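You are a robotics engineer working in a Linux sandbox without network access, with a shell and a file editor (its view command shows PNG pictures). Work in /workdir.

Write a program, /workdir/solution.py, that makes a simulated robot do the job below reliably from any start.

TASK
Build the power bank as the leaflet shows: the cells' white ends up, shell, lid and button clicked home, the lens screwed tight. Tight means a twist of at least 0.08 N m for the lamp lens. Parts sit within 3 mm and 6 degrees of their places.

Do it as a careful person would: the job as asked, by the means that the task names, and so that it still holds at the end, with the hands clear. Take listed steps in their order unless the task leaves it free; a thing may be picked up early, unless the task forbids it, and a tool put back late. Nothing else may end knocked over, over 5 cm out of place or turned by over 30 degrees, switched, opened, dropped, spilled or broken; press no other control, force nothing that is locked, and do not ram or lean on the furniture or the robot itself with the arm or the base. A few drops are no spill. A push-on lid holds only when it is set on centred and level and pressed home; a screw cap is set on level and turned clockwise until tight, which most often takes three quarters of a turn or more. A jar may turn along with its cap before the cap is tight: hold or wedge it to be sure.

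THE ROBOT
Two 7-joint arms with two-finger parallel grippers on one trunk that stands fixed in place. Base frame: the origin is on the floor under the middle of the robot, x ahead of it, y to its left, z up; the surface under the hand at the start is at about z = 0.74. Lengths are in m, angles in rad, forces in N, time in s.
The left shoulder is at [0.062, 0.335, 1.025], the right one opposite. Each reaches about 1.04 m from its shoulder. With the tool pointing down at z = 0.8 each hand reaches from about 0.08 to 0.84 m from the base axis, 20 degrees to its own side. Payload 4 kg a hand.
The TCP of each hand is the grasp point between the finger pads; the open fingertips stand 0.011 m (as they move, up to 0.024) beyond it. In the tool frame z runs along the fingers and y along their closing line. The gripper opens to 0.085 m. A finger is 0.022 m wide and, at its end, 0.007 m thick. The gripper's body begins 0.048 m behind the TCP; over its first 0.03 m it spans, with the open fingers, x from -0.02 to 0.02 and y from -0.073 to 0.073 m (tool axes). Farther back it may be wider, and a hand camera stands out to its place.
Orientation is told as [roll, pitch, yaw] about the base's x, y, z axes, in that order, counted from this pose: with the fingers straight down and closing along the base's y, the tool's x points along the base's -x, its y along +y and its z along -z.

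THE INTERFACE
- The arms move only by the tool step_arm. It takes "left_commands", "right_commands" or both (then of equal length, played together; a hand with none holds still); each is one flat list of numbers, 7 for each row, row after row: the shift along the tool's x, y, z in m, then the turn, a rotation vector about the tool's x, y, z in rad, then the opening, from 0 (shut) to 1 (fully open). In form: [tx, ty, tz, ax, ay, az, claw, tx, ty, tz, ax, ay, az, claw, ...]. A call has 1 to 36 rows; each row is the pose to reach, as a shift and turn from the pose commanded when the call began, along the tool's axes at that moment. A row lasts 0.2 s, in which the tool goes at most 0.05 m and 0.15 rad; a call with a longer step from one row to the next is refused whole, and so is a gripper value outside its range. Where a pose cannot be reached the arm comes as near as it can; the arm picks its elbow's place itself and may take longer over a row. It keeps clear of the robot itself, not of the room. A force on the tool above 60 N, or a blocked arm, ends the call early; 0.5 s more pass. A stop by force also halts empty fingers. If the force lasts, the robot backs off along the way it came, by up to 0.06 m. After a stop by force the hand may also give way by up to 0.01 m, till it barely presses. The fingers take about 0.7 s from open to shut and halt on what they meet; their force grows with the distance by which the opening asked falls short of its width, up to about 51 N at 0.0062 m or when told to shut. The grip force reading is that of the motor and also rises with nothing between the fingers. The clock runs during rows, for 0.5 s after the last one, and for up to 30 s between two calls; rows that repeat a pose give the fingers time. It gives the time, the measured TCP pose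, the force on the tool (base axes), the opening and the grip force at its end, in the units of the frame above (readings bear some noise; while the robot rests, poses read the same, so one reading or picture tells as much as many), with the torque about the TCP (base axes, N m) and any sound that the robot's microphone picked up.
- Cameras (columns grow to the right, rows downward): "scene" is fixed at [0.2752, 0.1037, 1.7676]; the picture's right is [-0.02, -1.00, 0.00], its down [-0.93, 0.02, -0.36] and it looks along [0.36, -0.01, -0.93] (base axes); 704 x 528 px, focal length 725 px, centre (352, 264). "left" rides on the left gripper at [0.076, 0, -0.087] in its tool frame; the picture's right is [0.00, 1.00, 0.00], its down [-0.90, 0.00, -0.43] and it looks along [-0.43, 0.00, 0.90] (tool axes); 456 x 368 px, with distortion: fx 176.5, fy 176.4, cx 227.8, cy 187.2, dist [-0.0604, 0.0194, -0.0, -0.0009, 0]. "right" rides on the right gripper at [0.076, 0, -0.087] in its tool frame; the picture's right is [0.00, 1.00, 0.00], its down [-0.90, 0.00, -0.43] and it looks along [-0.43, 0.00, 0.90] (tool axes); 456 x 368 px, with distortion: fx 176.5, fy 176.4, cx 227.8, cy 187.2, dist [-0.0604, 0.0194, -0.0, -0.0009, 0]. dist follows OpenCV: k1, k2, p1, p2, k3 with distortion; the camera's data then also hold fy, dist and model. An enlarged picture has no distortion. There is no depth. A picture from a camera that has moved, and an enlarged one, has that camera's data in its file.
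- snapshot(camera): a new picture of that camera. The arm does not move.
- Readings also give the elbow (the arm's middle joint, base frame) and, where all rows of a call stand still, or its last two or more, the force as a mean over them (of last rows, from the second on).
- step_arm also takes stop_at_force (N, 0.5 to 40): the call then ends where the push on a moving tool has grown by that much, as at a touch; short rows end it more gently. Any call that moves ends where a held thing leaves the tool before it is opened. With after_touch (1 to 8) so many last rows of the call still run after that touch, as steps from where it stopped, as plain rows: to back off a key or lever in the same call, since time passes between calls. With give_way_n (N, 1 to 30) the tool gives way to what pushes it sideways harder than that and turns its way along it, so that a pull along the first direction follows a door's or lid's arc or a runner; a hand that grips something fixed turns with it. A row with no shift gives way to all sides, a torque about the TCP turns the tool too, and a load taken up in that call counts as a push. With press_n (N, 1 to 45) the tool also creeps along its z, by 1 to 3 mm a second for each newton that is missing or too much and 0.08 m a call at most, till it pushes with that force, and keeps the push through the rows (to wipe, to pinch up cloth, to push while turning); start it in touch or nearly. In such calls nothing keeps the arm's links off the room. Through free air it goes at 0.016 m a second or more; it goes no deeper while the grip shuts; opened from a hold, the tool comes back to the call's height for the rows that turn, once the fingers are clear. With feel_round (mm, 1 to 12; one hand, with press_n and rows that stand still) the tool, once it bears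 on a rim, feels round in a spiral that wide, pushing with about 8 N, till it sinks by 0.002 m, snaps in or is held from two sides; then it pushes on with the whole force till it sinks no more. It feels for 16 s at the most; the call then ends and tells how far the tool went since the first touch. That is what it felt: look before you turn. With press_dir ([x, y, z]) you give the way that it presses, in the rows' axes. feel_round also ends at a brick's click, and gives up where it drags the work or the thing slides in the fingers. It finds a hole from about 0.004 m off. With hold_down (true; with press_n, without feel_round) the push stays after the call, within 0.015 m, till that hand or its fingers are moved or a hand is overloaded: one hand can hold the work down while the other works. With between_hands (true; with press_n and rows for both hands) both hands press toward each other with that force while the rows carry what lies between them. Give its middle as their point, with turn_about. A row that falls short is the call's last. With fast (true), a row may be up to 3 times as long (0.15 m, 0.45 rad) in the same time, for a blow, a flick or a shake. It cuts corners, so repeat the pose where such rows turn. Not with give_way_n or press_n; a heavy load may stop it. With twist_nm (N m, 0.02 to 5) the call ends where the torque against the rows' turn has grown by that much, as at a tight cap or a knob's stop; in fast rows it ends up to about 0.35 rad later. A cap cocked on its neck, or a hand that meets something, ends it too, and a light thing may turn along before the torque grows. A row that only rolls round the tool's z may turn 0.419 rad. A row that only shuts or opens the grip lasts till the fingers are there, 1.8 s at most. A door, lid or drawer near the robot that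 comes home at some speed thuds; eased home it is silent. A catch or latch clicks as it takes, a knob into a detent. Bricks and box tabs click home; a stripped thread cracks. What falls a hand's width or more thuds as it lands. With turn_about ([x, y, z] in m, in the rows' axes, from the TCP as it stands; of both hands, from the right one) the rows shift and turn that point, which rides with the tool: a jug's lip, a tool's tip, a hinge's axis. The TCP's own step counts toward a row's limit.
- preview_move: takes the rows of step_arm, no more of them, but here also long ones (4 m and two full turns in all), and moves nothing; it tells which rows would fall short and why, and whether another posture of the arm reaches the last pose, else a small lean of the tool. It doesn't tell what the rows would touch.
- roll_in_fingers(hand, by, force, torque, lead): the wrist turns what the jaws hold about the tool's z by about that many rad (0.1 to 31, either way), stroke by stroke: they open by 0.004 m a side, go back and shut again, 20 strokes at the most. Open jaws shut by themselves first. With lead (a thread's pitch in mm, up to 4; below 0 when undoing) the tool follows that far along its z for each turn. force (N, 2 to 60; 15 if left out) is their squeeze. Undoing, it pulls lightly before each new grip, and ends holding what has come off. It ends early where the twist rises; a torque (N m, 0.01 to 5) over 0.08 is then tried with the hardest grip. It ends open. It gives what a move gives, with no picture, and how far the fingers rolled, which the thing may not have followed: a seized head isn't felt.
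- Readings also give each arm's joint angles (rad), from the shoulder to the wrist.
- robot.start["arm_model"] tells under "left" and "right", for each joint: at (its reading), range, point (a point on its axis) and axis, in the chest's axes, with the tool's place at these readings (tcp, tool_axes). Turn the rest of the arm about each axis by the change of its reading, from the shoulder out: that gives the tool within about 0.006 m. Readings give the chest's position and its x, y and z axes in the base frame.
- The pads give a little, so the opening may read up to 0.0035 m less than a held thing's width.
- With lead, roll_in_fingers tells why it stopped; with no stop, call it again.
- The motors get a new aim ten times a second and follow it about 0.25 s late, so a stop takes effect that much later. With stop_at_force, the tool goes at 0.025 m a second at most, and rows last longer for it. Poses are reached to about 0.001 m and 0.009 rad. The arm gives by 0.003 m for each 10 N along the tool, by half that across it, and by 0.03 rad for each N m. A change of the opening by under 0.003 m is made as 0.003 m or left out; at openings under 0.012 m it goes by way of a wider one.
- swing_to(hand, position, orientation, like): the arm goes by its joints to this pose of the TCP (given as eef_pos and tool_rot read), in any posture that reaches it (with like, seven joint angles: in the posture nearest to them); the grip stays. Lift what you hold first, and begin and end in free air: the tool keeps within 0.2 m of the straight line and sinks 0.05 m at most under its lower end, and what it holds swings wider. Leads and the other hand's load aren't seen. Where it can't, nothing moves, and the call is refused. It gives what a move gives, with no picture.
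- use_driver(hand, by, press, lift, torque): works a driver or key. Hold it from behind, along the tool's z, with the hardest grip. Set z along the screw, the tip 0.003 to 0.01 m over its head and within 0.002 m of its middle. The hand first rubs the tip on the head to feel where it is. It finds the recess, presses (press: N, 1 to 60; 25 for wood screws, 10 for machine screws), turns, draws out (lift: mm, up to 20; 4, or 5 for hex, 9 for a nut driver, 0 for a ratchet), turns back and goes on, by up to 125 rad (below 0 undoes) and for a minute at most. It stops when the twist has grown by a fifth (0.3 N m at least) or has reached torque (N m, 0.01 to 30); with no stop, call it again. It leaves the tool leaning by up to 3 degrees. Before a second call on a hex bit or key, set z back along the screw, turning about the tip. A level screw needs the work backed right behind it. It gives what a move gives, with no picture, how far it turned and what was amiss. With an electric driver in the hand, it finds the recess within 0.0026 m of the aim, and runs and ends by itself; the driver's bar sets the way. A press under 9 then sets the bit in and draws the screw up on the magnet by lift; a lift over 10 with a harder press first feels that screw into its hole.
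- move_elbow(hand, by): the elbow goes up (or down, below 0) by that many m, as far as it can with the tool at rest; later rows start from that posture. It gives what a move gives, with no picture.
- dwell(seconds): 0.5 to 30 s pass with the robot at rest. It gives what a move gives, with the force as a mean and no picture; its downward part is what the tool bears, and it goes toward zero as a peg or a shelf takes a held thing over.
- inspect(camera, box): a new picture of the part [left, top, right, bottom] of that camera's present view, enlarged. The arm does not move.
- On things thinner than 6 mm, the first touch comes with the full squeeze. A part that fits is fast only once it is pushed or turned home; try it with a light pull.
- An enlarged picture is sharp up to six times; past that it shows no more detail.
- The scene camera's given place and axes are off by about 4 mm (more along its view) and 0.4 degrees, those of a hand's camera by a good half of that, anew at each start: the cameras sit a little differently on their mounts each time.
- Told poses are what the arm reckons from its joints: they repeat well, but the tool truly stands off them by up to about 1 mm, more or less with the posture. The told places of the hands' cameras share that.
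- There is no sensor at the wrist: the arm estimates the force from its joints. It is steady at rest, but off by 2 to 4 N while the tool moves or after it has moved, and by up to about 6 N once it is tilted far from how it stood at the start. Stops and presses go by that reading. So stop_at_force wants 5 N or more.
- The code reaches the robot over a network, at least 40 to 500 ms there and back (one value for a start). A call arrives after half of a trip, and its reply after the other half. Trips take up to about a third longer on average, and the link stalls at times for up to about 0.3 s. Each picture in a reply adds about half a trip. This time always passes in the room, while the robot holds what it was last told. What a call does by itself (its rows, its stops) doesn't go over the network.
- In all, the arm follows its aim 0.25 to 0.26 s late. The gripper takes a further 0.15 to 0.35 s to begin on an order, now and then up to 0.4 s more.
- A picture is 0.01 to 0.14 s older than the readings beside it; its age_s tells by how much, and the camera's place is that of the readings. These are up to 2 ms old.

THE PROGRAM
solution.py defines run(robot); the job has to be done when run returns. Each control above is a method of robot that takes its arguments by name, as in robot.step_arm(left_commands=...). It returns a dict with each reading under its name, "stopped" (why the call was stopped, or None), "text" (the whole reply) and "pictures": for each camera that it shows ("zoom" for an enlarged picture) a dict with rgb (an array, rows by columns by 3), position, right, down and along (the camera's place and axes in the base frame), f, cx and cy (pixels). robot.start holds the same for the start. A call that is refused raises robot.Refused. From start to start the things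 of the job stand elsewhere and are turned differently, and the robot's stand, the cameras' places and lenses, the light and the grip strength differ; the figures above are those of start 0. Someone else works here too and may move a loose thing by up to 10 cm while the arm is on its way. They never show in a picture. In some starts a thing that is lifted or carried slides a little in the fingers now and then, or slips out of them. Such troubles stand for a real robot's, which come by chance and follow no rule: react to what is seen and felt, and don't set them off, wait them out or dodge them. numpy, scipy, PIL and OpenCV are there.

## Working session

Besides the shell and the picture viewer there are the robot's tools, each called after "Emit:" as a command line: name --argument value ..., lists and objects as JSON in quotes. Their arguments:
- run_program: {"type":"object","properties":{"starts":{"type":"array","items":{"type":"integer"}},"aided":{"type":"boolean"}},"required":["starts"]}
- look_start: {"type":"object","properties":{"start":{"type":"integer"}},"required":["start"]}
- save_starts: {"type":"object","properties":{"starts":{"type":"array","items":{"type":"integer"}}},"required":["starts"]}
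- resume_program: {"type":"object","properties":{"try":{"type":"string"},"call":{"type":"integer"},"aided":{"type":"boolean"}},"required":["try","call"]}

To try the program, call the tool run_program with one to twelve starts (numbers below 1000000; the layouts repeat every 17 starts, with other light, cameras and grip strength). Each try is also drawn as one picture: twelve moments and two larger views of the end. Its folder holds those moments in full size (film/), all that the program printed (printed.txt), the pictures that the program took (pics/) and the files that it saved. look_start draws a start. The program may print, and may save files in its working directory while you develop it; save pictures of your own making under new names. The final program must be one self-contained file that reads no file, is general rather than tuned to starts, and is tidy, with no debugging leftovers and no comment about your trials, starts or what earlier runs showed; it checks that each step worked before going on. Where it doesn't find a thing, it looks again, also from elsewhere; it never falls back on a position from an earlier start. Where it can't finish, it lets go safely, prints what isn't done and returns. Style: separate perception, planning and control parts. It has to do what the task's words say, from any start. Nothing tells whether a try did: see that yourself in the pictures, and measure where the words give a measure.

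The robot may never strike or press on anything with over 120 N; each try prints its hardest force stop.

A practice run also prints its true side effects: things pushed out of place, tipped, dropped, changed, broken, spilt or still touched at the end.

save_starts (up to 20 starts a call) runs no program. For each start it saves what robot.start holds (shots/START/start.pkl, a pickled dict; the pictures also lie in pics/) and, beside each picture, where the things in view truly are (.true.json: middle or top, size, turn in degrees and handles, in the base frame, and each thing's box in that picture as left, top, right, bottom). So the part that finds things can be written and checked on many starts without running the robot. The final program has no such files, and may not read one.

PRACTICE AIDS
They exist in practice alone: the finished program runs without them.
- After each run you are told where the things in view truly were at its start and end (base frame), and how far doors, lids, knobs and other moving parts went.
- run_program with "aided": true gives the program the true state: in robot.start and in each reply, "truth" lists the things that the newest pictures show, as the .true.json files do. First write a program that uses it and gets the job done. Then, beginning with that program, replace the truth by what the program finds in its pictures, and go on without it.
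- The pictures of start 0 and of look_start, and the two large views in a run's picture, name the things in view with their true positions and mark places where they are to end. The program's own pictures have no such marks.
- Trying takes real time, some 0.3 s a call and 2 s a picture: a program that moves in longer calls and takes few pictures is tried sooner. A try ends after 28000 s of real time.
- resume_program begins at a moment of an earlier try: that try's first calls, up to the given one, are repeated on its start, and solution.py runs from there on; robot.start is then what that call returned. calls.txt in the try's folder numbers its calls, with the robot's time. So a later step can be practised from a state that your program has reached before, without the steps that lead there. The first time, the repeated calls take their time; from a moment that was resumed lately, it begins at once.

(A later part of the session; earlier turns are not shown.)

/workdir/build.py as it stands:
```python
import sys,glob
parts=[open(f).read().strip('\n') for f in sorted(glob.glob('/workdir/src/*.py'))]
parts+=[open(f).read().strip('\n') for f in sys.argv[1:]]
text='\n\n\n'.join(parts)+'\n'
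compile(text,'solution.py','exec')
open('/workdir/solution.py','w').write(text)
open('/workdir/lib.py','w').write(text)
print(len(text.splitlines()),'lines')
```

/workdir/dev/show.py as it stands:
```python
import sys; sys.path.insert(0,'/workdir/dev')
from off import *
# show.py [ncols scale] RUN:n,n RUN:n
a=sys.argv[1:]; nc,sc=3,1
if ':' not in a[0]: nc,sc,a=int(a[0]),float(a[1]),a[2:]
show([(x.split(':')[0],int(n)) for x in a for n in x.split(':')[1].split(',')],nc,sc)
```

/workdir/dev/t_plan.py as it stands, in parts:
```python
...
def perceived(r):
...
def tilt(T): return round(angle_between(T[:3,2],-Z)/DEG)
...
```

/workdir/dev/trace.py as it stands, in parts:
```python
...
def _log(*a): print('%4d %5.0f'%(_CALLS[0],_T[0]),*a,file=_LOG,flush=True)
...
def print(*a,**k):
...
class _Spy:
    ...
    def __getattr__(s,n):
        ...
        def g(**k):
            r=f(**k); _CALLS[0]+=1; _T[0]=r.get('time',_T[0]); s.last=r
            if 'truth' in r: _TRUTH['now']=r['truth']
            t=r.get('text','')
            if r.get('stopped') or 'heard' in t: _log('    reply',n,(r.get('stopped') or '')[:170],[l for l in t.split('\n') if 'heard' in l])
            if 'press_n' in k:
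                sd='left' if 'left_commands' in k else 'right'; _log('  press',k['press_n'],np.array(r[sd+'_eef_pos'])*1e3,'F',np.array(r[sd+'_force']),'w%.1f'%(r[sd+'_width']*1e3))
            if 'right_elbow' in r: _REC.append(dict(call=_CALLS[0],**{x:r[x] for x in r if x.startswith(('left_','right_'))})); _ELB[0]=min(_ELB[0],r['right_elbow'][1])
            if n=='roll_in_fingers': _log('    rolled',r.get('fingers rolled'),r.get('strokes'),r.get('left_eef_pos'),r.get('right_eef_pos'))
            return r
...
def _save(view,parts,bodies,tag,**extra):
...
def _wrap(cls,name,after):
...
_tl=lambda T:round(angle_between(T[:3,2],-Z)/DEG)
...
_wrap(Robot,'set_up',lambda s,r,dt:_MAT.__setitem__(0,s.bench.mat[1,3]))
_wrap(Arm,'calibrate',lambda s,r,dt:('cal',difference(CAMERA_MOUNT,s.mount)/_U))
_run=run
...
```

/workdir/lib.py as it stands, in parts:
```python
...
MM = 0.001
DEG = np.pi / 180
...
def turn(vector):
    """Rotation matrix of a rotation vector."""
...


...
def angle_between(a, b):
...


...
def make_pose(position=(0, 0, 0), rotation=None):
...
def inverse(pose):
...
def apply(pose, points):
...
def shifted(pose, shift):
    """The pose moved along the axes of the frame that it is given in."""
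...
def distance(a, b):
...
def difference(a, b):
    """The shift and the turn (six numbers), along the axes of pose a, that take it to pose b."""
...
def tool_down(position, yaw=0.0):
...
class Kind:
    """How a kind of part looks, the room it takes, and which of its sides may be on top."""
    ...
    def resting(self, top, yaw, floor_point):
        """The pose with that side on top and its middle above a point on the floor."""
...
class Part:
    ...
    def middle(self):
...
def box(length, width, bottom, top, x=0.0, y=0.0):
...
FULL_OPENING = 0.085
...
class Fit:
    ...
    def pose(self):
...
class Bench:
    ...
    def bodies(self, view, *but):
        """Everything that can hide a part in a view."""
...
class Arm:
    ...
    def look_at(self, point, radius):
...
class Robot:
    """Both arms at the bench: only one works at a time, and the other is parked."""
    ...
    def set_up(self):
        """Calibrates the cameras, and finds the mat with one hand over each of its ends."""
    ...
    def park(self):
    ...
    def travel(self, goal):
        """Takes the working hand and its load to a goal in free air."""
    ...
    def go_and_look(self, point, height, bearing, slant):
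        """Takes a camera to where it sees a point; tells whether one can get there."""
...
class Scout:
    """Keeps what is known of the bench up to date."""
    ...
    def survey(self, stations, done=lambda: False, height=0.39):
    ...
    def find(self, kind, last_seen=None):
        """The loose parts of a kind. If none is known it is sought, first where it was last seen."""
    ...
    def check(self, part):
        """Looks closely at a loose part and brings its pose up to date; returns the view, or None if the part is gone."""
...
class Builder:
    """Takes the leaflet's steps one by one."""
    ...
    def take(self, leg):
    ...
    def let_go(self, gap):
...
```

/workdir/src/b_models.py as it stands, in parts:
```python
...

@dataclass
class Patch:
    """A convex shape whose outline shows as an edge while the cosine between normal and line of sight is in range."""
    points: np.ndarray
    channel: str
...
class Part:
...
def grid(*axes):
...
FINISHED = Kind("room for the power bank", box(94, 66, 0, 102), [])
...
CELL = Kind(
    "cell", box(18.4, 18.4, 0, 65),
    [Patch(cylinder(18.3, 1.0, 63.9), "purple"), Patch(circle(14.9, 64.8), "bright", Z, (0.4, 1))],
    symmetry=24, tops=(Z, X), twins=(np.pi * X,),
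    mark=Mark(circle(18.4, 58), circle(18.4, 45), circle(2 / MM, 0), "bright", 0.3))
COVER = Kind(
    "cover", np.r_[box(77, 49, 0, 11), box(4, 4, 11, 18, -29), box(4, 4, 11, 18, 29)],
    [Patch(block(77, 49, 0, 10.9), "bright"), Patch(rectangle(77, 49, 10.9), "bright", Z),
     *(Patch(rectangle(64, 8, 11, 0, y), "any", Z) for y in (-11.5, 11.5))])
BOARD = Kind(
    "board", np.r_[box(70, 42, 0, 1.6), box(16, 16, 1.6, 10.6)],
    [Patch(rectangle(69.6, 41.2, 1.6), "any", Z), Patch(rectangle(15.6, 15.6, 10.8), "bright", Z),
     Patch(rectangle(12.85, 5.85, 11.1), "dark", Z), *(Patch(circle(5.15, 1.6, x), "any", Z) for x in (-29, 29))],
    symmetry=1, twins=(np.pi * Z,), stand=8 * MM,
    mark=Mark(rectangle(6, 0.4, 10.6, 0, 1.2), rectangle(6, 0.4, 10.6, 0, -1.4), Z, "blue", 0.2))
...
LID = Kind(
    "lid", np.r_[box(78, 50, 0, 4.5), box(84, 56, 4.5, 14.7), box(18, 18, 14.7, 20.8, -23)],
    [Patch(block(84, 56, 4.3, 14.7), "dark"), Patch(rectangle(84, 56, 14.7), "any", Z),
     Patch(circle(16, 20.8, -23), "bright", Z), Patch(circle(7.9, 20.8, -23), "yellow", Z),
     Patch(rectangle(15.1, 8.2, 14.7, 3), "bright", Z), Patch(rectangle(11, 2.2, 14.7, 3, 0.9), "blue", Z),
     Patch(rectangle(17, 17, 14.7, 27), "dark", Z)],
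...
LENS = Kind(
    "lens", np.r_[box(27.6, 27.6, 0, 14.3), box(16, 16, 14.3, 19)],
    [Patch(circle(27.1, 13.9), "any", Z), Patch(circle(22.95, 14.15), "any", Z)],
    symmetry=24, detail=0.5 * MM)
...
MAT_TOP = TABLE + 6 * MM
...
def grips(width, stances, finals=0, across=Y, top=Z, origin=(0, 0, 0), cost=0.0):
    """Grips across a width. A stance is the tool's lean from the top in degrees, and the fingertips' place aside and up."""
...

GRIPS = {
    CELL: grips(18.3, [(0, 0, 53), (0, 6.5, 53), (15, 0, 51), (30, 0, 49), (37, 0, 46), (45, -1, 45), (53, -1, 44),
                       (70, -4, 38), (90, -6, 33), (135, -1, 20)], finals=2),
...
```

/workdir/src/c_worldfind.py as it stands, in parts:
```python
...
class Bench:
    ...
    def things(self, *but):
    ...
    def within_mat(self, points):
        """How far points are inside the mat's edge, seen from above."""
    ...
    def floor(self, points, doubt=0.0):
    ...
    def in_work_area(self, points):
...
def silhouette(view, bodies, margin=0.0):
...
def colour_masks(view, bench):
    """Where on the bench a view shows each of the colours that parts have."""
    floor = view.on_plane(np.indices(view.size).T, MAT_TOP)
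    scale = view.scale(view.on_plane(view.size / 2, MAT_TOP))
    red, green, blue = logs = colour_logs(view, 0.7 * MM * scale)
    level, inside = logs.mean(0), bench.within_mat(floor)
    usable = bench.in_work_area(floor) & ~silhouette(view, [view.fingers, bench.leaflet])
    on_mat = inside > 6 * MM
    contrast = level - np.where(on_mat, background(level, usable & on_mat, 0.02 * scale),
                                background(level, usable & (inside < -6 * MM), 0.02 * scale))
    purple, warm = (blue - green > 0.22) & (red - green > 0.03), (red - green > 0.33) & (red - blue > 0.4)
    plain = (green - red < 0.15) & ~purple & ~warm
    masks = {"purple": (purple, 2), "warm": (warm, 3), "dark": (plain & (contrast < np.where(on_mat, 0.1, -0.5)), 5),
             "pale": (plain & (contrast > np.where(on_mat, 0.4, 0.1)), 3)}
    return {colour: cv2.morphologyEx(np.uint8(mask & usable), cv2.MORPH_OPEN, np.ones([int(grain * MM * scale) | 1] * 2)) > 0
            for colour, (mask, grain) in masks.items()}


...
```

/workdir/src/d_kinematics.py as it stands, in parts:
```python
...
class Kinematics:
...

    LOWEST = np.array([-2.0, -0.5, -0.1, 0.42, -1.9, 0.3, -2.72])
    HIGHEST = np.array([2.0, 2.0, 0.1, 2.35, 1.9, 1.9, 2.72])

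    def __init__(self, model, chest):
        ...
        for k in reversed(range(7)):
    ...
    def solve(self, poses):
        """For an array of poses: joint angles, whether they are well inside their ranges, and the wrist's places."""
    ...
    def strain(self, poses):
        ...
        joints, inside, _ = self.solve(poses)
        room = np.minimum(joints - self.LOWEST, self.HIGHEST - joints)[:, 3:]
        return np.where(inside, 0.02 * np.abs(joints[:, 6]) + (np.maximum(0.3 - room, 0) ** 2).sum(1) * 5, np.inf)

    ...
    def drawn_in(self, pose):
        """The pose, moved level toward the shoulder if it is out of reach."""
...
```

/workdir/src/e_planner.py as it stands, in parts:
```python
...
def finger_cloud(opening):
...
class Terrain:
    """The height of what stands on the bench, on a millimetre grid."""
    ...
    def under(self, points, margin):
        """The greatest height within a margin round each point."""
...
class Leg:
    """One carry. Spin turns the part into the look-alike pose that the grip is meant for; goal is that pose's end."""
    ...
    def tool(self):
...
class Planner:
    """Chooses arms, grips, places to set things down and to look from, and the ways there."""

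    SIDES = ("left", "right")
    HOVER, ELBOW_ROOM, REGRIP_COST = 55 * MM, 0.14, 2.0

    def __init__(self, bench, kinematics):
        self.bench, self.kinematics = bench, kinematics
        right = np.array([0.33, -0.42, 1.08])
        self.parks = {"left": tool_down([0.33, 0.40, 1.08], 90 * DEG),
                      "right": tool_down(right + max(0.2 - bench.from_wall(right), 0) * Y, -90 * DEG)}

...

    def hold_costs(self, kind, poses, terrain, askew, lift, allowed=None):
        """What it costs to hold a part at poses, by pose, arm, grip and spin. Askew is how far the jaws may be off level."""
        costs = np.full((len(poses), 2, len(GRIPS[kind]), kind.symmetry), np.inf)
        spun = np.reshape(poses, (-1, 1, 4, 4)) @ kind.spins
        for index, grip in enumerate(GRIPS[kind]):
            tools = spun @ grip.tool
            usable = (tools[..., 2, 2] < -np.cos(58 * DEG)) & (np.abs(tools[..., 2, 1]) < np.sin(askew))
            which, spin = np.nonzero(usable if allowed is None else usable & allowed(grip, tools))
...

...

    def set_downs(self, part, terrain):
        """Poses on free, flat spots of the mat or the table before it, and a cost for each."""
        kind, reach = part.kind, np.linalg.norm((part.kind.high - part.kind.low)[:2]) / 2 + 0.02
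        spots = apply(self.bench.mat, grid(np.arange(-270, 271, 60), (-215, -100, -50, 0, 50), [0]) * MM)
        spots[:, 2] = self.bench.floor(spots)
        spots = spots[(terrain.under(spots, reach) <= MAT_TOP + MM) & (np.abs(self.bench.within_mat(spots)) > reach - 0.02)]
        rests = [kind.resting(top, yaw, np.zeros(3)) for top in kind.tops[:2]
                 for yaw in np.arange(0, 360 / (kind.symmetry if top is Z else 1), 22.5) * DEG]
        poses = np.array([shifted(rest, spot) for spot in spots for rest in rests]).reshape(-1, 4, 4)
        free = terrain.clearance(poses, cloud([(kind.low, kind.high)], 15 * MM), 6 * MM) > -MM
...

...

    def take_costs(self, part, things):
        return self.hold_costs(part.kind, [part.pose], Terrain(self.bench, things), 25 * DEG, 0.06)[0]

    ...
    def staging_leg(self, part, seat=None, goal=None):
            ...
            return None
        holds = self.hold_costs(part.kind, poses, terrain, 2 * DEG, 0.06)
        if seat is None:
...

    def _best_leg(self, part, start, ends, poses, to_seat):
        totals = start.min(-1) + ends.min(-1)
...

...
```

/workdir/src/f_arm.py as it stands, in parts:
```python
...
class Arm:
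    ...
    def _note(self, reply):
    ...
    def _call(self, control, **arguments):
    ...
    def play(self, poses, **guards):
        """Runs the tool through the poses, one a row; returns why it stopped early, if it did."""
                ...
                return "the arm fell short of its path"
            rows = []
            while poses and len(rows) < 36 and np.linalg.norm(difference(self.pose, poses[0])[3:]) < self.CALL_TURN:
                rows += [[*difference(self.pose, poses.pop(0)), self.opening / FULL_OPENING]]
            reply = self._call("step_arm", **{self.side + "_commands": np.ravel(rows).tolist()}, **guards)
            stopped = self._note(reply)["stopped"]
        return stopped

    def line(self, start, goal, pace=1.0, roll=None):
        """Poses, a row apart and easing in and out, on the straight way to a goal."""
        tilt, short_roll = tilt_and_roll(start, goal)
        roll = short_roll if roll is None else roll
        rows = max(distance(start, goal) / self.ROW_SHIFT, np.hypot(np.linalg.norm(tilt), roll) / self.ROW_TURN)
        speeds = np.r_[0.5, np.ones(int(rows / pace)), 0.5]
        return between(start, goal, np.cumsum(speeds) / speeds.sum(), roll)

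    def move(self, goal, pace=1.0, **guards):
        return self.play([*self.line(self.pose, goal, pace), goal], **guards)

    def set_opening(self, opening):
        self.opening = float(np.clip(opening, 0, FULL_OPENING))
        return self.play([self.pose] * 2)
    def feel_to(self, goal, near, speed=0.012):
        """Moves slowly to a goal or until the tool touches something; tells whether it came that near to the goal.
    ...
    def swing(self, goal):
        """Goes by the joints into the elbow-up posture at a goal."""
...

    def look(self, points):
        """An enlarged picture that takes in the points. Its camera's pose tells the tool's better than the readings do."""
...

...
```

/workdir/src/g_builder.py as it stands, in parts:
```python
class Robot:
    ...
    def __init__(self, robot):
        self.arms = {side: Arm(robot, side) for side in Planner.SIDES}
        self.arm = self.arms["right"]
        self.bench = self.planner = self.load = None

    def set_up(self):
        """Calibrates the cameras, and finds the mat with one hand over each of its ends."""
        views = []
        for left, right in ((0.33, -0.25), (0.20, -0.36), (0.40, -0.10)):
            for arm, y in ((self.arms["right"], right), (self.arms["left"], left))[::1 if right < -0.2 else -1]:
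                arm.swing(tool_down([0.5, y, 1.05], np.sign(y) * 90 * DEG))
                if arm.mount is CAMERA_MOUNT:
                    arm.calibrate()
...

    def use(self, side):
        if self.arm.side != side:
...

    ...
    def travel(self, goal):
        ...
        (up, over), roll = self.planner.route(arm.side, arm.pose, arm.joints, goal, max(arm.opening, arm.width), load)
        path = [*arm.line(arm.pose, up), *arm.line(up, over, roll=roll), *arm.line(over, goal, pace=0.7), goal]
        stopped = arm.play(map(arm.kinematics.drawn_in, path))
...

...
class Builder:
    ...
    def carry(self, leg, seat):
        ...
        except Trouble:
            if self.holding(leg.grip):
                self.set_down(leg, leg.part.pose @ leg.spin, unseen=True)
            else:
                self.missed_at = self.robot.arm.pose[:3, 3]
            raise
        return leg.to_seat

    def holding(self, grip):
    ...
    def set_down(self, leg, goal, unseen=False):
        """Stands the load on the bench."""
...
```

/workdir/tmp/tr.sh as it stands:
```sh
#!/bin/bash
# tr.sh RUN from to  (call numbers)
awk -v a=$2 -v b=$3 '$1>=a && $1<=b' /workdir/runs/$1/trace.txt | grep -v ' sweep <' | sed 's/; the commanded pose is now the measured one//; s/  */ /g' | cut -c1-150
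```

```bash
cd /workdir && python3 - <<'E'
def sub(f,a,b,n=1):
    s=open(f).read(); assert s.count(a)>=1,(f,a); open(f,'w').write(s.replace(a,b) if n==0 else s.replace(a,b,n))
k='src/d_kinematics.py'
sub(k,'LOWEST = np.array([-2.0, -0.5,','LOWEST = np.array([-2.0, 0.15,')
sub(k,'room = np.minimum(joints - self.LOWEST, self.HIGHEST - joints)[:, 3:]','room = np.minimum(joints - self.LOWEST, self.HIGHEST - joints)[:, [1, 3, 4, 5, 6]]')
p='src/e_planner.py'
sub(p,'np.array([0.33, -0.42, 1.08])','np.array([0.46, -0.42, 1.03])'); sub(p,'[0.33, 0.40, 1.08]','[0.45, 0.48, 1.03]')
f='src/f_arm.py'
sub(f,'''            rows = []
            while poses and len(rows) < 36 and np.linalg.norm(difference(self.pose, poses[0])[3:]) < self.CALL_TURN:
                rows += [[*difference(self.pose, poses.pop(0)), self.opening / FULL_OPENING]]
            reply = self._call("step_arm", **{self.side + "_commands": np.ravel(rows).tolist()}, **guards)
            stopped = self._note(reply)["stopped"]
        return stopped
''','''            rows = []
            while poses and len(rows) < 36 and np.linalg.norm(difference(self.pose, poses[0])[3:]) < self.CALL_TURN:
                aim = poses.pop(0)
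                rows += [[*difference(self.pose, aim), self.opening / FULL_OPENING]]
            reply = self._call("step_arm", **{self.side + "_commands": np.ravel(rows).tolist()}, **guards)
            stopped = self._note(reply)["stopped"]
            if not stopped and not guards:
                self.settle(aim)
        return stopped

    def settle(self, aim):
        """Waits while the tool is still on its way to where it was sent."""
        for _ in range(4):
            before, miss = self.pose, difference(self.pose, aim)
            if np.linalg.norm(miss[:3]) < 1.2 * MM and np.linalg.norm(miss[3:]) < DEG:
                return
            self._note(self._call("dwell", seconds=0.5))
            if distance(before, self.pose) < 0.2 * MM:
                return
''')
sub(f,'return self.play([*self.line(self.pose, goal, pace), goal], **guards)','return self.play([*self.line(self.pose, goal, pace), goal, goal], **guards)')
sub(f,'''    def look(self, points):''','''    def wound_up(self):
        """Whether the joints have drifted far from the elbow-up posture."""
        return np.abs(self.joints - self.kinematics.solve(self.pose)[0][0]).max() > 1.3

    def look(self, points):''')
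g='src/g_builder.py'
sub(g,'''        arm = self.arm
        load = self.load.skin if self.load else np.zeros((0, 3))
''','''        arm = self.arm
        if arm.wound_up() and not self.load:
            arm.move(arm.kinematics.drawn_in(shifted(arm.pose, max(1.05 - arm.pose[2, 3], 0) * Z)))
            arm.swing(self.lookout(0.25 if arm.side == "left" else -0.25))
        load = self.load.skin if self.load else np.zeros((0, 3))
''')
sub(g,'*arm.line(over, goal, pace=0.7), goal]','*arm.line(over, goal, pace=0.7), goal, goal]')
sub(g,'''        for left, right in ((0.33, -0.25), (0.20, -0.36), (0.40, -0.10)):
            for arm, y in ((self.arms["right"], right), (self.arms["left"], left))[::1 if right < -0.2 else -1]:
                arm.swing(tool_down([0.5, y, 1.05], np.sign(y) * 90 * DEG))
''','''        for stations in ({"right": -0.25, "left": 0.33}, {"right": -0.33, "left": 0.2}, {"left": 0.42, "right": -0.1}):
            for side, y in stations.items():
                arm = self.arms[side]
                arm.swing(self.lookout(y))
''')
sub(g,'''    def use(self, side):''','''    @staticmethod
    def lookout(y):
        """A pose high over the bench, with the camera toward its middle."""
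        return tool_down([0.5, y, 1.05], np.sign(y) * 90 * DEG)

    def use(self, side):''')
sub(g,'''            if self.holding(leg.grip):
                self.set_down(leg, leg.part.pose @ leg.spin, unseen=True)
            else:
                self.missed_at = self.robot.arm.pose[:3, 3]
            raise
        return leg.to_seat
''','''            self.put_back(leg)
            raise
        return leg.to_seat

    def put_back(self, leg):
        """Stands a part that is still in the fingers where it came from; one that is not, is to be sought below them."""
        for _ in range(3):
            if self.holding(leg.grip):
                try:
                    return self.set_down(leg, leg.part.pose @ leg.spin, unseen=True)
                except Trouble as trouble:
                    print(f"{leg.part.kind.name}: {trouble}")
        if self.holding(leg.grip):
            self.robot.arm.feel_to(shifted(self.robot.arm.pose, -0.25 * Z), near=0.0, speed=0.025)
        self.missed_at = self.robot.arm.pose[:3, 3]
''')
t='dev/trace.py'
sub(t,"_wrap(Arm,'calibrate'","_wrap(Arm,'swing',lambda s,r,dt,g:('  swing',s.side,s.joints))\n_wrap(Arm,'calibrate'")
sub(t,"            if n=='roll_in_fingers'","            if n=='dwell': _log('    dwell')\n            if n=='roll_in_fingers'")
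E
python3 build.py && cd dev && (python3 t_plan.py 17 19 20 21 22 23 > ../tmp/p1.txt & python3 t_plan.py 25 26 27 28 29 31 32 > ../tmp/p2.txt; wait); cat ../tmp/p1.txt ../tmp/p2.txt | sed 's/[a-z]*:[lr][0-9.]* //g; s/ w[0-9]* / /g'
```

```text
1693 lines
17 12 [cel l 15>15] [boa l 15>15] [lid r 15>15] [len r 6>0] [but r 3>0] 15s
19 12 [cel l 0>0] [cel l 15>15] [cel r 0>0] [cel l 53>37] [boa r 0>0] [she r 0>0] [she r 45>45] [len l 30>30] 33s
20 12 [cov l 15>15] [boa l 15>15] [she l 0>0] [she r 45>45] [lid r 15>15] [len r 4>15] [but r 22>0] 16s
21 12 [*cov l 15>15] [she l 45>45] [but r 5>0] [but r 45>45] 14s
22 12 [cel r 15>15] [cel l 0>0] [cel l 45>45] [boa r 0>0] [lid r 15>15] [but r 0>0] 24s
23 12 [*she r 0>0] [cel r 15>15] [cel l 0>0] [cel l 45>45] [boa r 15>15] [she r 0>0] [she r 45>45] [lid r 13>15] [len r 0>0] [but r 0>0] 25s
25 12 [*she r 0>0] [cel l 15>15] [cov l 15>15] [boa r 15>15] [she r 0>0] [she r 45>45] [lid r 0>0] [len r 15>15] [but r 0>0] 19s
26 12 [*cov l 0>0] [boa r 0>0] [she r 0>0] [she l 45>45] 11s
27 12 [cel l 0>0] [cel l 45>45] [boa r 0>0] [she r 0>0] [she l 45>45] [lid l 15>15] 19s
28 12 [*she r 45>45] [cel l 15>15] [cel l 0>0] [cel l 45>45] [boa r 15>15] [she r 0>0] [she l 45>45] [lid r 13>15] [len r 15>15] [but r 0>0] [but r 45>45] 29s
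29 12 [cel l 15>15] [cel l 30>30] [boa r 15>15] [she r 0>0] [she l 45>45] [lid r 0>0] [but r 0>0] 19s
31 12 [cel l 15>15] [boa r 30>30] [she l 0>0] [she l 45>45] [lid r 4>0] [len r 15>15] [but r 5>0] 18s
32 12 [she r 45>45] 8s
```

```bash
cd /workdir && cat runs/016_*/trace.txt | grep " identify <" | grep -v " none " | awk '{k=$5; for(i=6;i<=NF;i++) if($i ~ /^s[01]\./) s=substr($i,2); a[k]=a[k]" "s} END{for(k in a) print k, a[k]}' | python3 -c "
import sys
for l in sys.stdin:
    w=l.split(); v=sorted(map(float,w[1:])); print(w[0],len(v),v[:10],v[len(v)//2])"
```

```text
board 19 [0.85, 0.85, 0.88, 0.9, 0.91, 0.94, 0.95, 0.95, 0.95, 0.97] 0.97
cell 129 [0.56, 0.63, 0.76, 0.79, 0.8, 0.8, 0.8, 0.81, 0.81, 0.81] 0.97
lid 19 [0.58, 0.82, 0.83, 0.86, 0.87, 0.88, 0.89, 0.9, 0.9, 0.9] 0.9
lens 16 [0.71, 0.84, 0.84, 0.85, 0.85, 0.86, 0.86, 0.87, 0.9, 0.9] 0.9
shell 30 [0.54, 0.85, 0.91, 0.92, 0.95, 0.95, 0.96, 0.98, 0.99, 0.99] 1.0
holder 6 [1.0, 1.0, 1.0, 1.0, 1.0, 1.0] 1.0
button 17 [0.74, 0.82, 0.92, 0.94, 0.95, 0.96, 0.96, 0.97, 0.97, 0.99] 0.97
cover 20 [0.51, 0.51, 0.54, 0.59, 0.72, 0.72, 0.88, 0.91, 0.91, 0.91] 0.93
```

```bash
cd /workdir && grep " identify <" runs/016_*/trace.txt | grep -v " none " | grep "s0\.[56]\|cover.*s0\.7" | sed 's/runs.//; s/.trace.txt//; s/  */ /g'
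```

```text
016_start11: 26 43 identify <13> cell [477.3 -72.7 749.8] t87 s0.63 err[5.3 1.3 0.8] tilt 90
016_start11: 27 43 identify <14> lid [ 785.8 -248. 758.4] t8 s0.58 err[-2.2 4. 3.4] tilt 7
016_start2: 181 366 identify <62> cover [508.9 314.4 749.4] t0 s0.51 err[-198.1 363.4 -5.6] tilt 0
016_start2: 186 375 identify <66> cover [496.9 310.3 749.7] t0 s0.51 err[-210.1 359.3 -5.3] tilt 0
016_start2: 190 382 identify <69> cover [557.2 290.2 753.8] t7 s0.72 err[-149.8 339.2 -1.2] tilt 0
016_start2: 194 391 identify <72> cover [549.2 263.3 756.3] t9 s0.72 err[-157.8 312.3 1.3] tilt 0
016_start2: 198 399 identify <75> cover [497.5 309.4 750.2] t0 s0.54 err[-209.5 358.4 -4.8] tilt 0
016_start2: 202 408 identify <78> cover [557. 286.7 753.7] t7 s0.59 err[-150. 335.7 -1.3] tilt 0
016_start6: 21 33 identify <10> shell [634.9 -31.5 773.9] t90 s0.54 err[-0.1 12.5 -0.1] tilt 90
016_start8: 101 193 identify <37> cell [623.2 213.3 755. ] t90 s0.56 err[ 1.2 -0.7 0. ] tilt 90
```

```bash
cd /workdir && tmp/tr.sh 016_start2 172 222; python3 dev/show.py 4 0.8 016_start2:61,62,69,72 016_start11:13,14 016_start6:10 016_start8:37
```

```text
 173 349 feel True r left [-0.2 -0.3 2.1] F [-0.7 0. 4.7] w17.9 q [ 0.8 1.1 -0. 1. 0. 1.1 -0. ]
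 176 354 LEG cell [509.1 141.3 755.2] t90 left w18 53>37 [509.1 141.3 778.5] c2.7 3.1s
 179 366 identify <60> cell [510.2 141. 755.3] t90 s0.98 err[1.2 1. 0.3] tilt 90
 181 366 identify <62> cover [508.9 314.4 749.4] t0 s0.51 err[-198.1 363.4 -5.6] tilt 0
 182 366 identify <63> none ['cover', 'lens', 'board', 'cell'] [414.7 68.7 766. ]
 182 366 LEG cell [510.2 141. 755.3] t90 left w18 53>37 [509.1 141.3 778.5] c2.7 3.0s
 184 375 identify <64> cell [510.1 141. 755.3] t90 s0.99 err[1.1 1. 0.3] tilt 90
 186 375 identify <66> cover [496.9 310.3 749.7] t0 s0.51 err[-210.1 359.3 -5.3] tilt 0
 186 375 LEG cell [510.1 141. 755.3] t90 left w18 53>37 [509.1 141.3 778.5] c2.7 2.9s
 188 382 identify <67> cell [510.3 141. 755.5] t90 s0.98 err[1.3 1. 0.5] tilt 90
 190 382 identify <69> cover [557.2 290.2 753.8] t7 s0.72 err[-149.8 339.2 -1.2] tilt 0
 190 382 LEG cell [510.3 141. 755.5] t90 left w18 53>37 [509.1 141.3 778.5] c2.7 3.7s
 192 391 identify <70> cell [510.3 140.9 755.3] t90 s0.99 err[1.3 0.9 0.3] tilt 90
 194 391 identify <72> cover [549.2 263.3 756.3] t9 s0.72 err[-157.8 312.3 1.3] tilt 0
 194 391 LEG cell [510.3 140.9 755.3] t90 left w18 53>37 [509.1 141.3 778.5] c2.7 3.5s
 196 399 identify <73> cell [509.9 141. 755.3] t90 s0.99 err[0.9 1. 0.3] tilt 90
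 198 399 identify <75> cover [497.5 309.4 750.2] t0 s0.54 err[-209.5 358.4 -4.8] tilt 0
 198 399 LEG cell [509.9 141. 755.3] t90 left w18 53>37 [509.1 141.3 778.5] c2.7 3.8s
 200 408 identify <76> cell [510.1 140.8 755.2] t90 s0.99 err[1.1 0.8 0.2] tilt 90
 202 408 identify <78> cover [557. 286.7 753.7] t7 s0.59 err[-150. 335.7 -1.3] tilt 0
 202 408 LEG cell [510.1 140.8 755.2] t90 left w18 53>37 [509.1 141.3 778.5] c2.7 3.7s
 204 416 identify <79> cell [510.1 141.1 755.3] t90 s0.99 err[1.1 1.1 0.3] tilt 90
 206 416 identify <81> none ['cover', 'lens', 'board', 'cell'] [410.2 91.3 766. ]
 208 422 feel True l left [ 0.1 0. -0.1] F [1.1 0. 0.2] w30.7 q [ 1. 1. -0.1 1.8 1.2 1.1 0.4]
 210 426 took w17.9
 214 434 held <83> cell s1.00 [ 0.7 -0. 0.1] [-0. 1.1 -0. ] err[1.4 0.1 0.2] tilt 0
 216 440 feel True l left [ 0.3 -0.1 2.1] F [-1.4 1. 5.4] w17.9 q [ 1.1 0.8 0.4 1.9 0.6 0.6 -2. ]
 219 444 LEG cell [509.1 141.3 778.5] t0 left w18 0>0 seat c0.0 0.5s
 221 449 identify <84> cell [507.6 140.7 778.1] t0 s0.97 err[-0.4 -0.3 0.1] tilt 0
```

View /workdir/tmp/a.png

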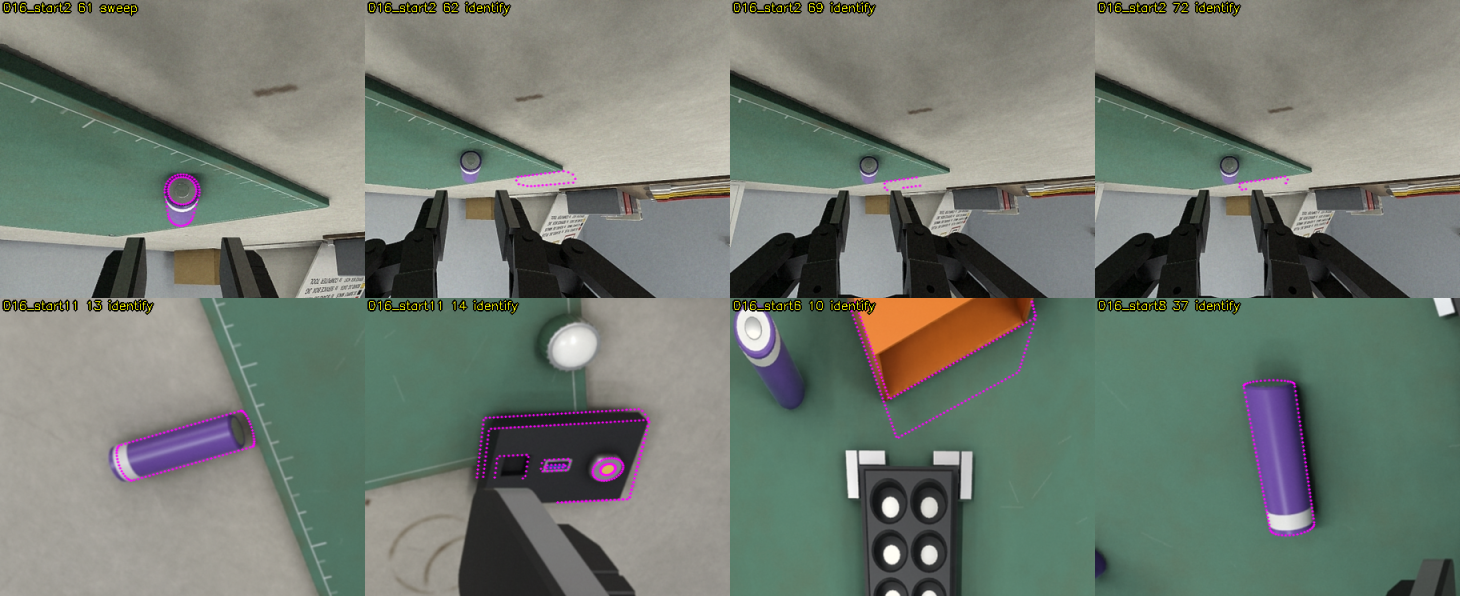

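```bash
cd /workdir && python3 - <<'E'
def sub(f,a,b,n=1):
    s=open(f).read(); assert s.count(a)>=1,(f,a); open(f,'w').write(s.replace(a,b) if n==0 else s.replace(a,b,n))
sub('src/c_worldfind.py','''    usable = bench.in_work_area(floor) & ~silhouette(view, [view.fingers, bench.leaflet])
''','''    steep = np.linalg.norm(floor - view.eye, axis=-1) < 1.9 * (view.eye[2] - MAT_TOP)
    usable = steep & bench.in_work_area(floor) & ~silhouette(view, [view.fingers, bench.leaflet])
''')
m='src/b_models.py'
sub(m,'''GRIPS = {
''','''def all_round(width, across, middle, depths, least):
    """Grips from every side on a flat part, the fingertips at depths past its middle and a corner that far past its plane."""
    stances = [(lean, -depth * np.sin(lean * DEG), middle - depth * np.cos(lean * DEG)) for lean in range(0, 181, 15)
               for depth in depths if depth * abs(np.cos(lean * DEG)) + 8 * np.sin(lean * DEG) >= least]
    return grips(width, stances, across=across)


GRIPS = {
''')
sub(m,'''

@dataclass
class Seat:''','''# For flat parts that have tumbled: they lean on something, or lie upside down.
RIGHTING_GRIPS = {
    COVER: all_round(49, Y, 5.5, (-6, 0, 3), 1) + all_round(77, X, 5.5, (-6, 0, 3), 1),
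    BOARD: GRIPS[BOARD] + all_round(42, Y, 0.8, (0, 5), 4) + all_round(70, X, 0.8, (0, 5), 4),
    LID: all_round(56, Y, 9.6, (-6, 0, 3), 1),
    LENS: all_round(27.6, Y, 7.2, (0, 4), 3.5),
}


@dataclass
class Seat:''')
p='src/e_planner.py'
sub(p,'''    def hold_costs(self, kind, poses, terrain, askew, lift, allowed=None):
        """What it costs to hold a part at poses, by pose, arm, grip and spin. Askew is how far the jaws may be off level."""
        costs = np.full((len(poses), 2, len(GRIPS[kind]), kind.symmetry), np.inf)
        spun = np.reshape(poses, (-1, 1, 4, 4)) @ kind.spins
        for index, grip in enumerate(GRIPS[kind]):
            tools = spun @ grip.tool
            usable = (tools[..., 2, 2] < -np.cos(58 * DEG))''','''    def hold_costs(self, kind, poses, terrain, askew, lift=0.06, allowed=None, choice=None):
        """What it costs to hold a part at poses, by pose, arm, grip and spin. Askew is how far the jaws may be off level."""
        choice = choice or GRIPS[kind]
        costs = np.full((len(poses), 2, len(choice), kind.symmetry), np.inf)
        spun = np.reshape(poses, (-1, 1, 4, 4)) @ kind.spins
        for index, grip in enumerate(choice):
            tools = spun @ grip.tool
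            usable = (tools[..., 2, 2] < -np.cos(self.MOST_TILT))''')
sub(p,'HOVER, ELBOW_ROOM, REGRIP_COST = 55 * MM, 0.14, 2.0','HOVER, ELBOW_ROOM, MOST_TILT, REGRIP_COST = 55 * MM, 0.14, 63 * DEG, 2.0')
sub(p,'Terrain(self.bench, things), 25 * DEG, 0.06)[0]','Terrain(self.bench, things), 25 * DEG, choice=choice)[0]')
sub(p,'def take_costs(self, part, things):','def take_costs(self, part, things, choice=None):')
sub(p,'terrain, 2 * DEG, 0.06)','terrain, 2 * DEG)')
sub(p,'''        kind, reach = part.kind, np.linalg.norm((part.kind.high - part.kind.low)[:2]) / 2 + 0.02
        spots = apply(self.bench.mat, grid(np.arange(-270, 271, 60), (-215, -100, -50, 0, 50), [0]) * MM)
        spots[:, 2] = self.bench.floor(spots)
        spots = spots[(terrain.under(spots, reach) <= MAT_TOP + MM) & (np.abs(self.bench.within_mat(spots)) > reach - 0.02)]
        rests''','''        kind = part.kind
        spots = self.free_spots(terrain, np.linalg.norm((kind.high - kind.low)[:2]) / 2)
        rests''')
sub(p,'''    def set_downs(self, part, terrain):
        """Poses on free, flat spots of the mat or the table before it, and a cost for each."""''','''    def free_spots(self, terrain, radius):
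        """Points on the mat, or on the table before it, that are flat and have room round them."""
        spots = apply(self.bench.mat, grid(np.arange(-270, 271, 60), (-215, -100, -50, 0, 50), [0]) * MM)
        spots[:, 2] = self.bench.floor(spots)
        return spots[(terrain.under(spots, radius + 0.02) <= MAT_TOP + MM) & (np.abs(self.bench.within_mat(spots)) > radius)]

    def set_downs(self, part, terrain):
        """Poses in which a part can be left to rest, and a cost for each."""''')
sub(p,'''    def _best_leg(self''','''    def righting_leg(self, part):
        """A carry that turns a tumbled part as far toward upright as the hand can: let go there, it drops flat."""
        kind, choice = part.kind, RIGHTING_GRIPS[part.kind]
        start = self.take_costs(part, self.bench.things(part), choice)
        terrain = Terrain(self.bench, [*self.bench.things(part), Part(FINISHED, self.bench.built[0].pose)])
        spots = self.free_spots(terrain, kind.radius + 0.015)
        legs = []
        for arm, index in np.argwhere(np.isfinite(start.min(-1))):
            grip = choice[index]
            lean = np.arctan2(grip.tool[2, 0], -grip.tool[2, 2])
            hand = tool_down([0, 0, 0]) @ make_pose(rotation=turn(np.clip(lean, *np.array([-1, 1]) * 58 * DEG) * Y))
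            held = hand @ inverse(grip.tool)
            lowest = min(apply(held, kind.skin)[:, 2].min(), apply(hand, finger_cloud(grip.width))[:, 2].min() - 1.5 * MM)
            held = shifted(held, -apply(held, kind.middle) * [1, 1, 0] - lowest * Z)
            legs.append((start[arm, index].min() + 4 * angle_between(held[:3, 2], Z), arm, index, held))
        for cost, arm, index, held in sorted(legs, key=lambda leg: leg[0]):
            poses = np.array([make_pose(spot, turn(yaw * Z)) @ held for spot in spots for yaw in np.arange(0, 360, 22.5) * DEG])
            ends = self.hold_costs(kind, poses, terrain, 5 * DEG, choice=[choice[index]])[:, arm, 0, 0]
            ends += np.linalg.norm(poses[:, :3, 3] - part.middle, axis=1) + (self.bench.within_mat(poses[:, :3, 3]) < 0)
            if np.isfinite(ends).any():
                return Leg(part, self.SIDES[arm], choice[index], kind.spins[start[arm, index].argmin()], poses[ends.argmin()], False, cost)
        return None

    def _best_leg(self''')
E
cat > dev/t_right.py <<'E'
from t_plan import *
def flipped(p):
    mid={COVER:5.5,BOARD:0.8,LID:9.6,LENS:7.2}[p.kind]*MM*Z
    return replace(p,pose=p.pose@make_pose(2*mid,turn(np.pi*X)))
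for r in RUNS:
    if r[-2:] not in sys.argv[1:]: continue
    b,P=perceived(r); b.loose=[p for p in b.loose if p.kind is not CELL]
    for p in list(b.loose):
        if p.kind in RIGHTING_GRIPS:
            p.pose=flipped(p).pose; t0=time.process_time(); l=P.righting_leg(p)
            print(r[-2:],p.kind.name,len(RIGHTING_GRIPS[p.kind]),p.middle,l and (l.side,l.grip.width,tilt(l.tool),tilt(l.goal@l.grip.tool),angle_between(l.goal[:3,2],Z)/DEG,apply(l.goal,p.kind.middle)),'%.1fs'%(time.process_time()-t0))
E
python3 build.py && cd dev && python3 t_right.py 19 27 32
```

```text
1736 lines
19 cover 244 [ 0.71 -0.05  0.75] ('right', 0.049, 45, 58, 76.99999999999999, array([0.66, 0.08, 0.79])) 0.4s
19 board 176 [ 0.68 -0.23  0.75] ('left', 0.042, 45, 58, 76.99999999999999, array([0.66, 0.08, 0.78])) 0.4s
19 lens 86 [ 0.53 -0.08  0.75] ('right', 0.027600000000000003, 45, 58, 76.99999999999999, array([0.56, 0.08, 0.76])) 0.3s
19 lid 122 [ 0.63 -0.4   0.75] ('right', 0.056, 20, 58, 106.99999999999999, array([0.66, 0.08, 0.79])) 0.3s
27 board 176 [ 0.68 -0.13  0.75] ('right', 0.07, 0, 58, 121.99999999999999, array([0.56, 0.18, 0.76])) 0.4s
27 lid 122 [ 0.52 -0.06  0.76] ('left', 0.056, 45, 58, 76.99999999999999, array([0.56, 0.18, 0.79])) 0.4s
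27 lens 86 [ 0.5  -0.15  0.75] ('right', 0.027600000000000003, 45, 58, 76.99999999999999, array([0.56, 0.18, 0.76])) 0.4s
27 cover 244 [0.69 0.13 0.75] ('left', 0.049, 60, 58, 61.999999999999986, array([0.66, 0.18, 0.78])) 0.5s
32 board 176 [ 0.68 -0.13  0.75] ('left', 0.042, 45, 58, 76.99999999999999, array([0.56, 0.18, 0.78])) 0.3sTraceback (most recent call last):
  File "/workdir/dev/t_right.py", line 10, in <module>
    p.pose=flipped(p).pose; t0=time.process_time(); l=P.righting_leg(p)
                                                      ~~~~~~~~~~~~~~^^^
  File "/workdir/lib.py", line 1165, in righting_leg
    ends += np.linalg.norm(poses[:, :3, 3] - part.middle, axis=1) + (self.bench.within_mat(poses[:, :3, 3]) < 0)
                           ~~~~~^^^^^^^^^^
IndexError: too many indices for array: array is 1-dimensional, but 3 were indexed
```

```bash
cd /workdir && python3 - <<'E'
def sub(f,a,b,n=1):
    s=open(f).read(); assert s.count(a)>=1,(f,a); open(f,'w').write(s.replace(a,b) if n==0 else s.replace(a,b,n))
p='src/e_planner.py'
sub(p,'self.free_spots(terrain, kind.radius + 0.015)','self.free_spots(terrain, kind.radius)')
sub(p,'''            poses = np.array([make_pose(spot, turn(yaw * Z)) @ held for spot in spots for yaw in np.arange(0, 360, 22.5) * DEG])
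''','''            poses = np.reshape([make_pose(spot, turn(yaw * Z)) @ held for spot in spots for yaw in self.YAWS], (-1, 4, 4))
''')
sub(p,'''    SIDES = ("left", "right")
''','''    SIDES, YAWS = ("left", "right"), np.arange(0, 360, 22.5) * DEG
''')
sub(p,'''        rests = [kind.resting(top, yaw, np.zeros(3)) for top in kind.tops[:2]
                 for yaw in np.arange(0, 360 / (kind.symmetry if top is Z else 1), 22.5) * DEG]
''','''        rests = [kind.resting(top, yaw, np.zeros(3)) for top in kind.tops[:2] for yaw in self.YAWS
                 if top is not Z or yaw < 2 * np.pi / kind.symmetry - DEG]
''')
E
cat > dev/flip.py <<'E'
def flipped(p):
    mid={COVER:5.5,BOARD:0.8,LID:9.6,LENS:7.2}[p.kind]*MM*Z
    return p.pose@make_pose(2*mid,turn(np.pi*X))
def _run(robot):
    R=Robot(robot); R.set_up(); B=Builder(R); S=B.scout; S.survey(Scout.FIRST_STATIONS)
    for kind in (COVER,LID,BOARD,LENS):
        try:
            p=S.find(kind)[0]
            R.go_and_look(p.middle,0.2,np.pi,15*DEG); S.check(p)
            p.pose=flipped(p)
            leg=R.planner.righting_leg(p)
            if leg is None: print('no leg',kind.name); continue
            _log('RIGHT',kind.name,leg.side,leg.grip.width,_tl(leg.tool),_tl(leg.goal@leg.grip.tool))
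            R.use(leg.side).opening=leg.grip.opening
            R.travel(leg.tool@make_pose(-Planner.HOVER*Z)); B.take(leg); B.set_down(leg,leg.goal,unseen=True)
            q=R.bench.loose.pop(); pt=np.r_[q.middle[:2],MAT_TOP]
            for k,(h,bearing) in enumerate(((0.3,180),(0.2,60),(0.2,-60),(0.2,180))):
                if R.go_and_look(pt,h,bearing*DEG,20*DEG):
                    v=R.arm.look_at(pt,0.13 if k==0 else 0.08); _log('  view',_save(v,[],R.bench.bodies(v),'flip '+kind.name,mat=R.bench.mat,point=pt))
            t=[t for t in _TRUTH['now'] if kind.name in t['name']][0]; print(kind.name,pt,t['centre'],t['yaw'],t['tilt'],t['foot_top_z'])
            R.bench.fixtures.append(Part(Kind('x',box(70,70,0,35),[]),make_pose([*t['centre'][:2],MAT_TOP])))
        except Trouble as e: print(kind.name,e); B.let_go(R.arm.width+8*MM)
    R.park()
E
python3 build.py dev/trace.py dev/flip.py
```

```text
1841 lines
```

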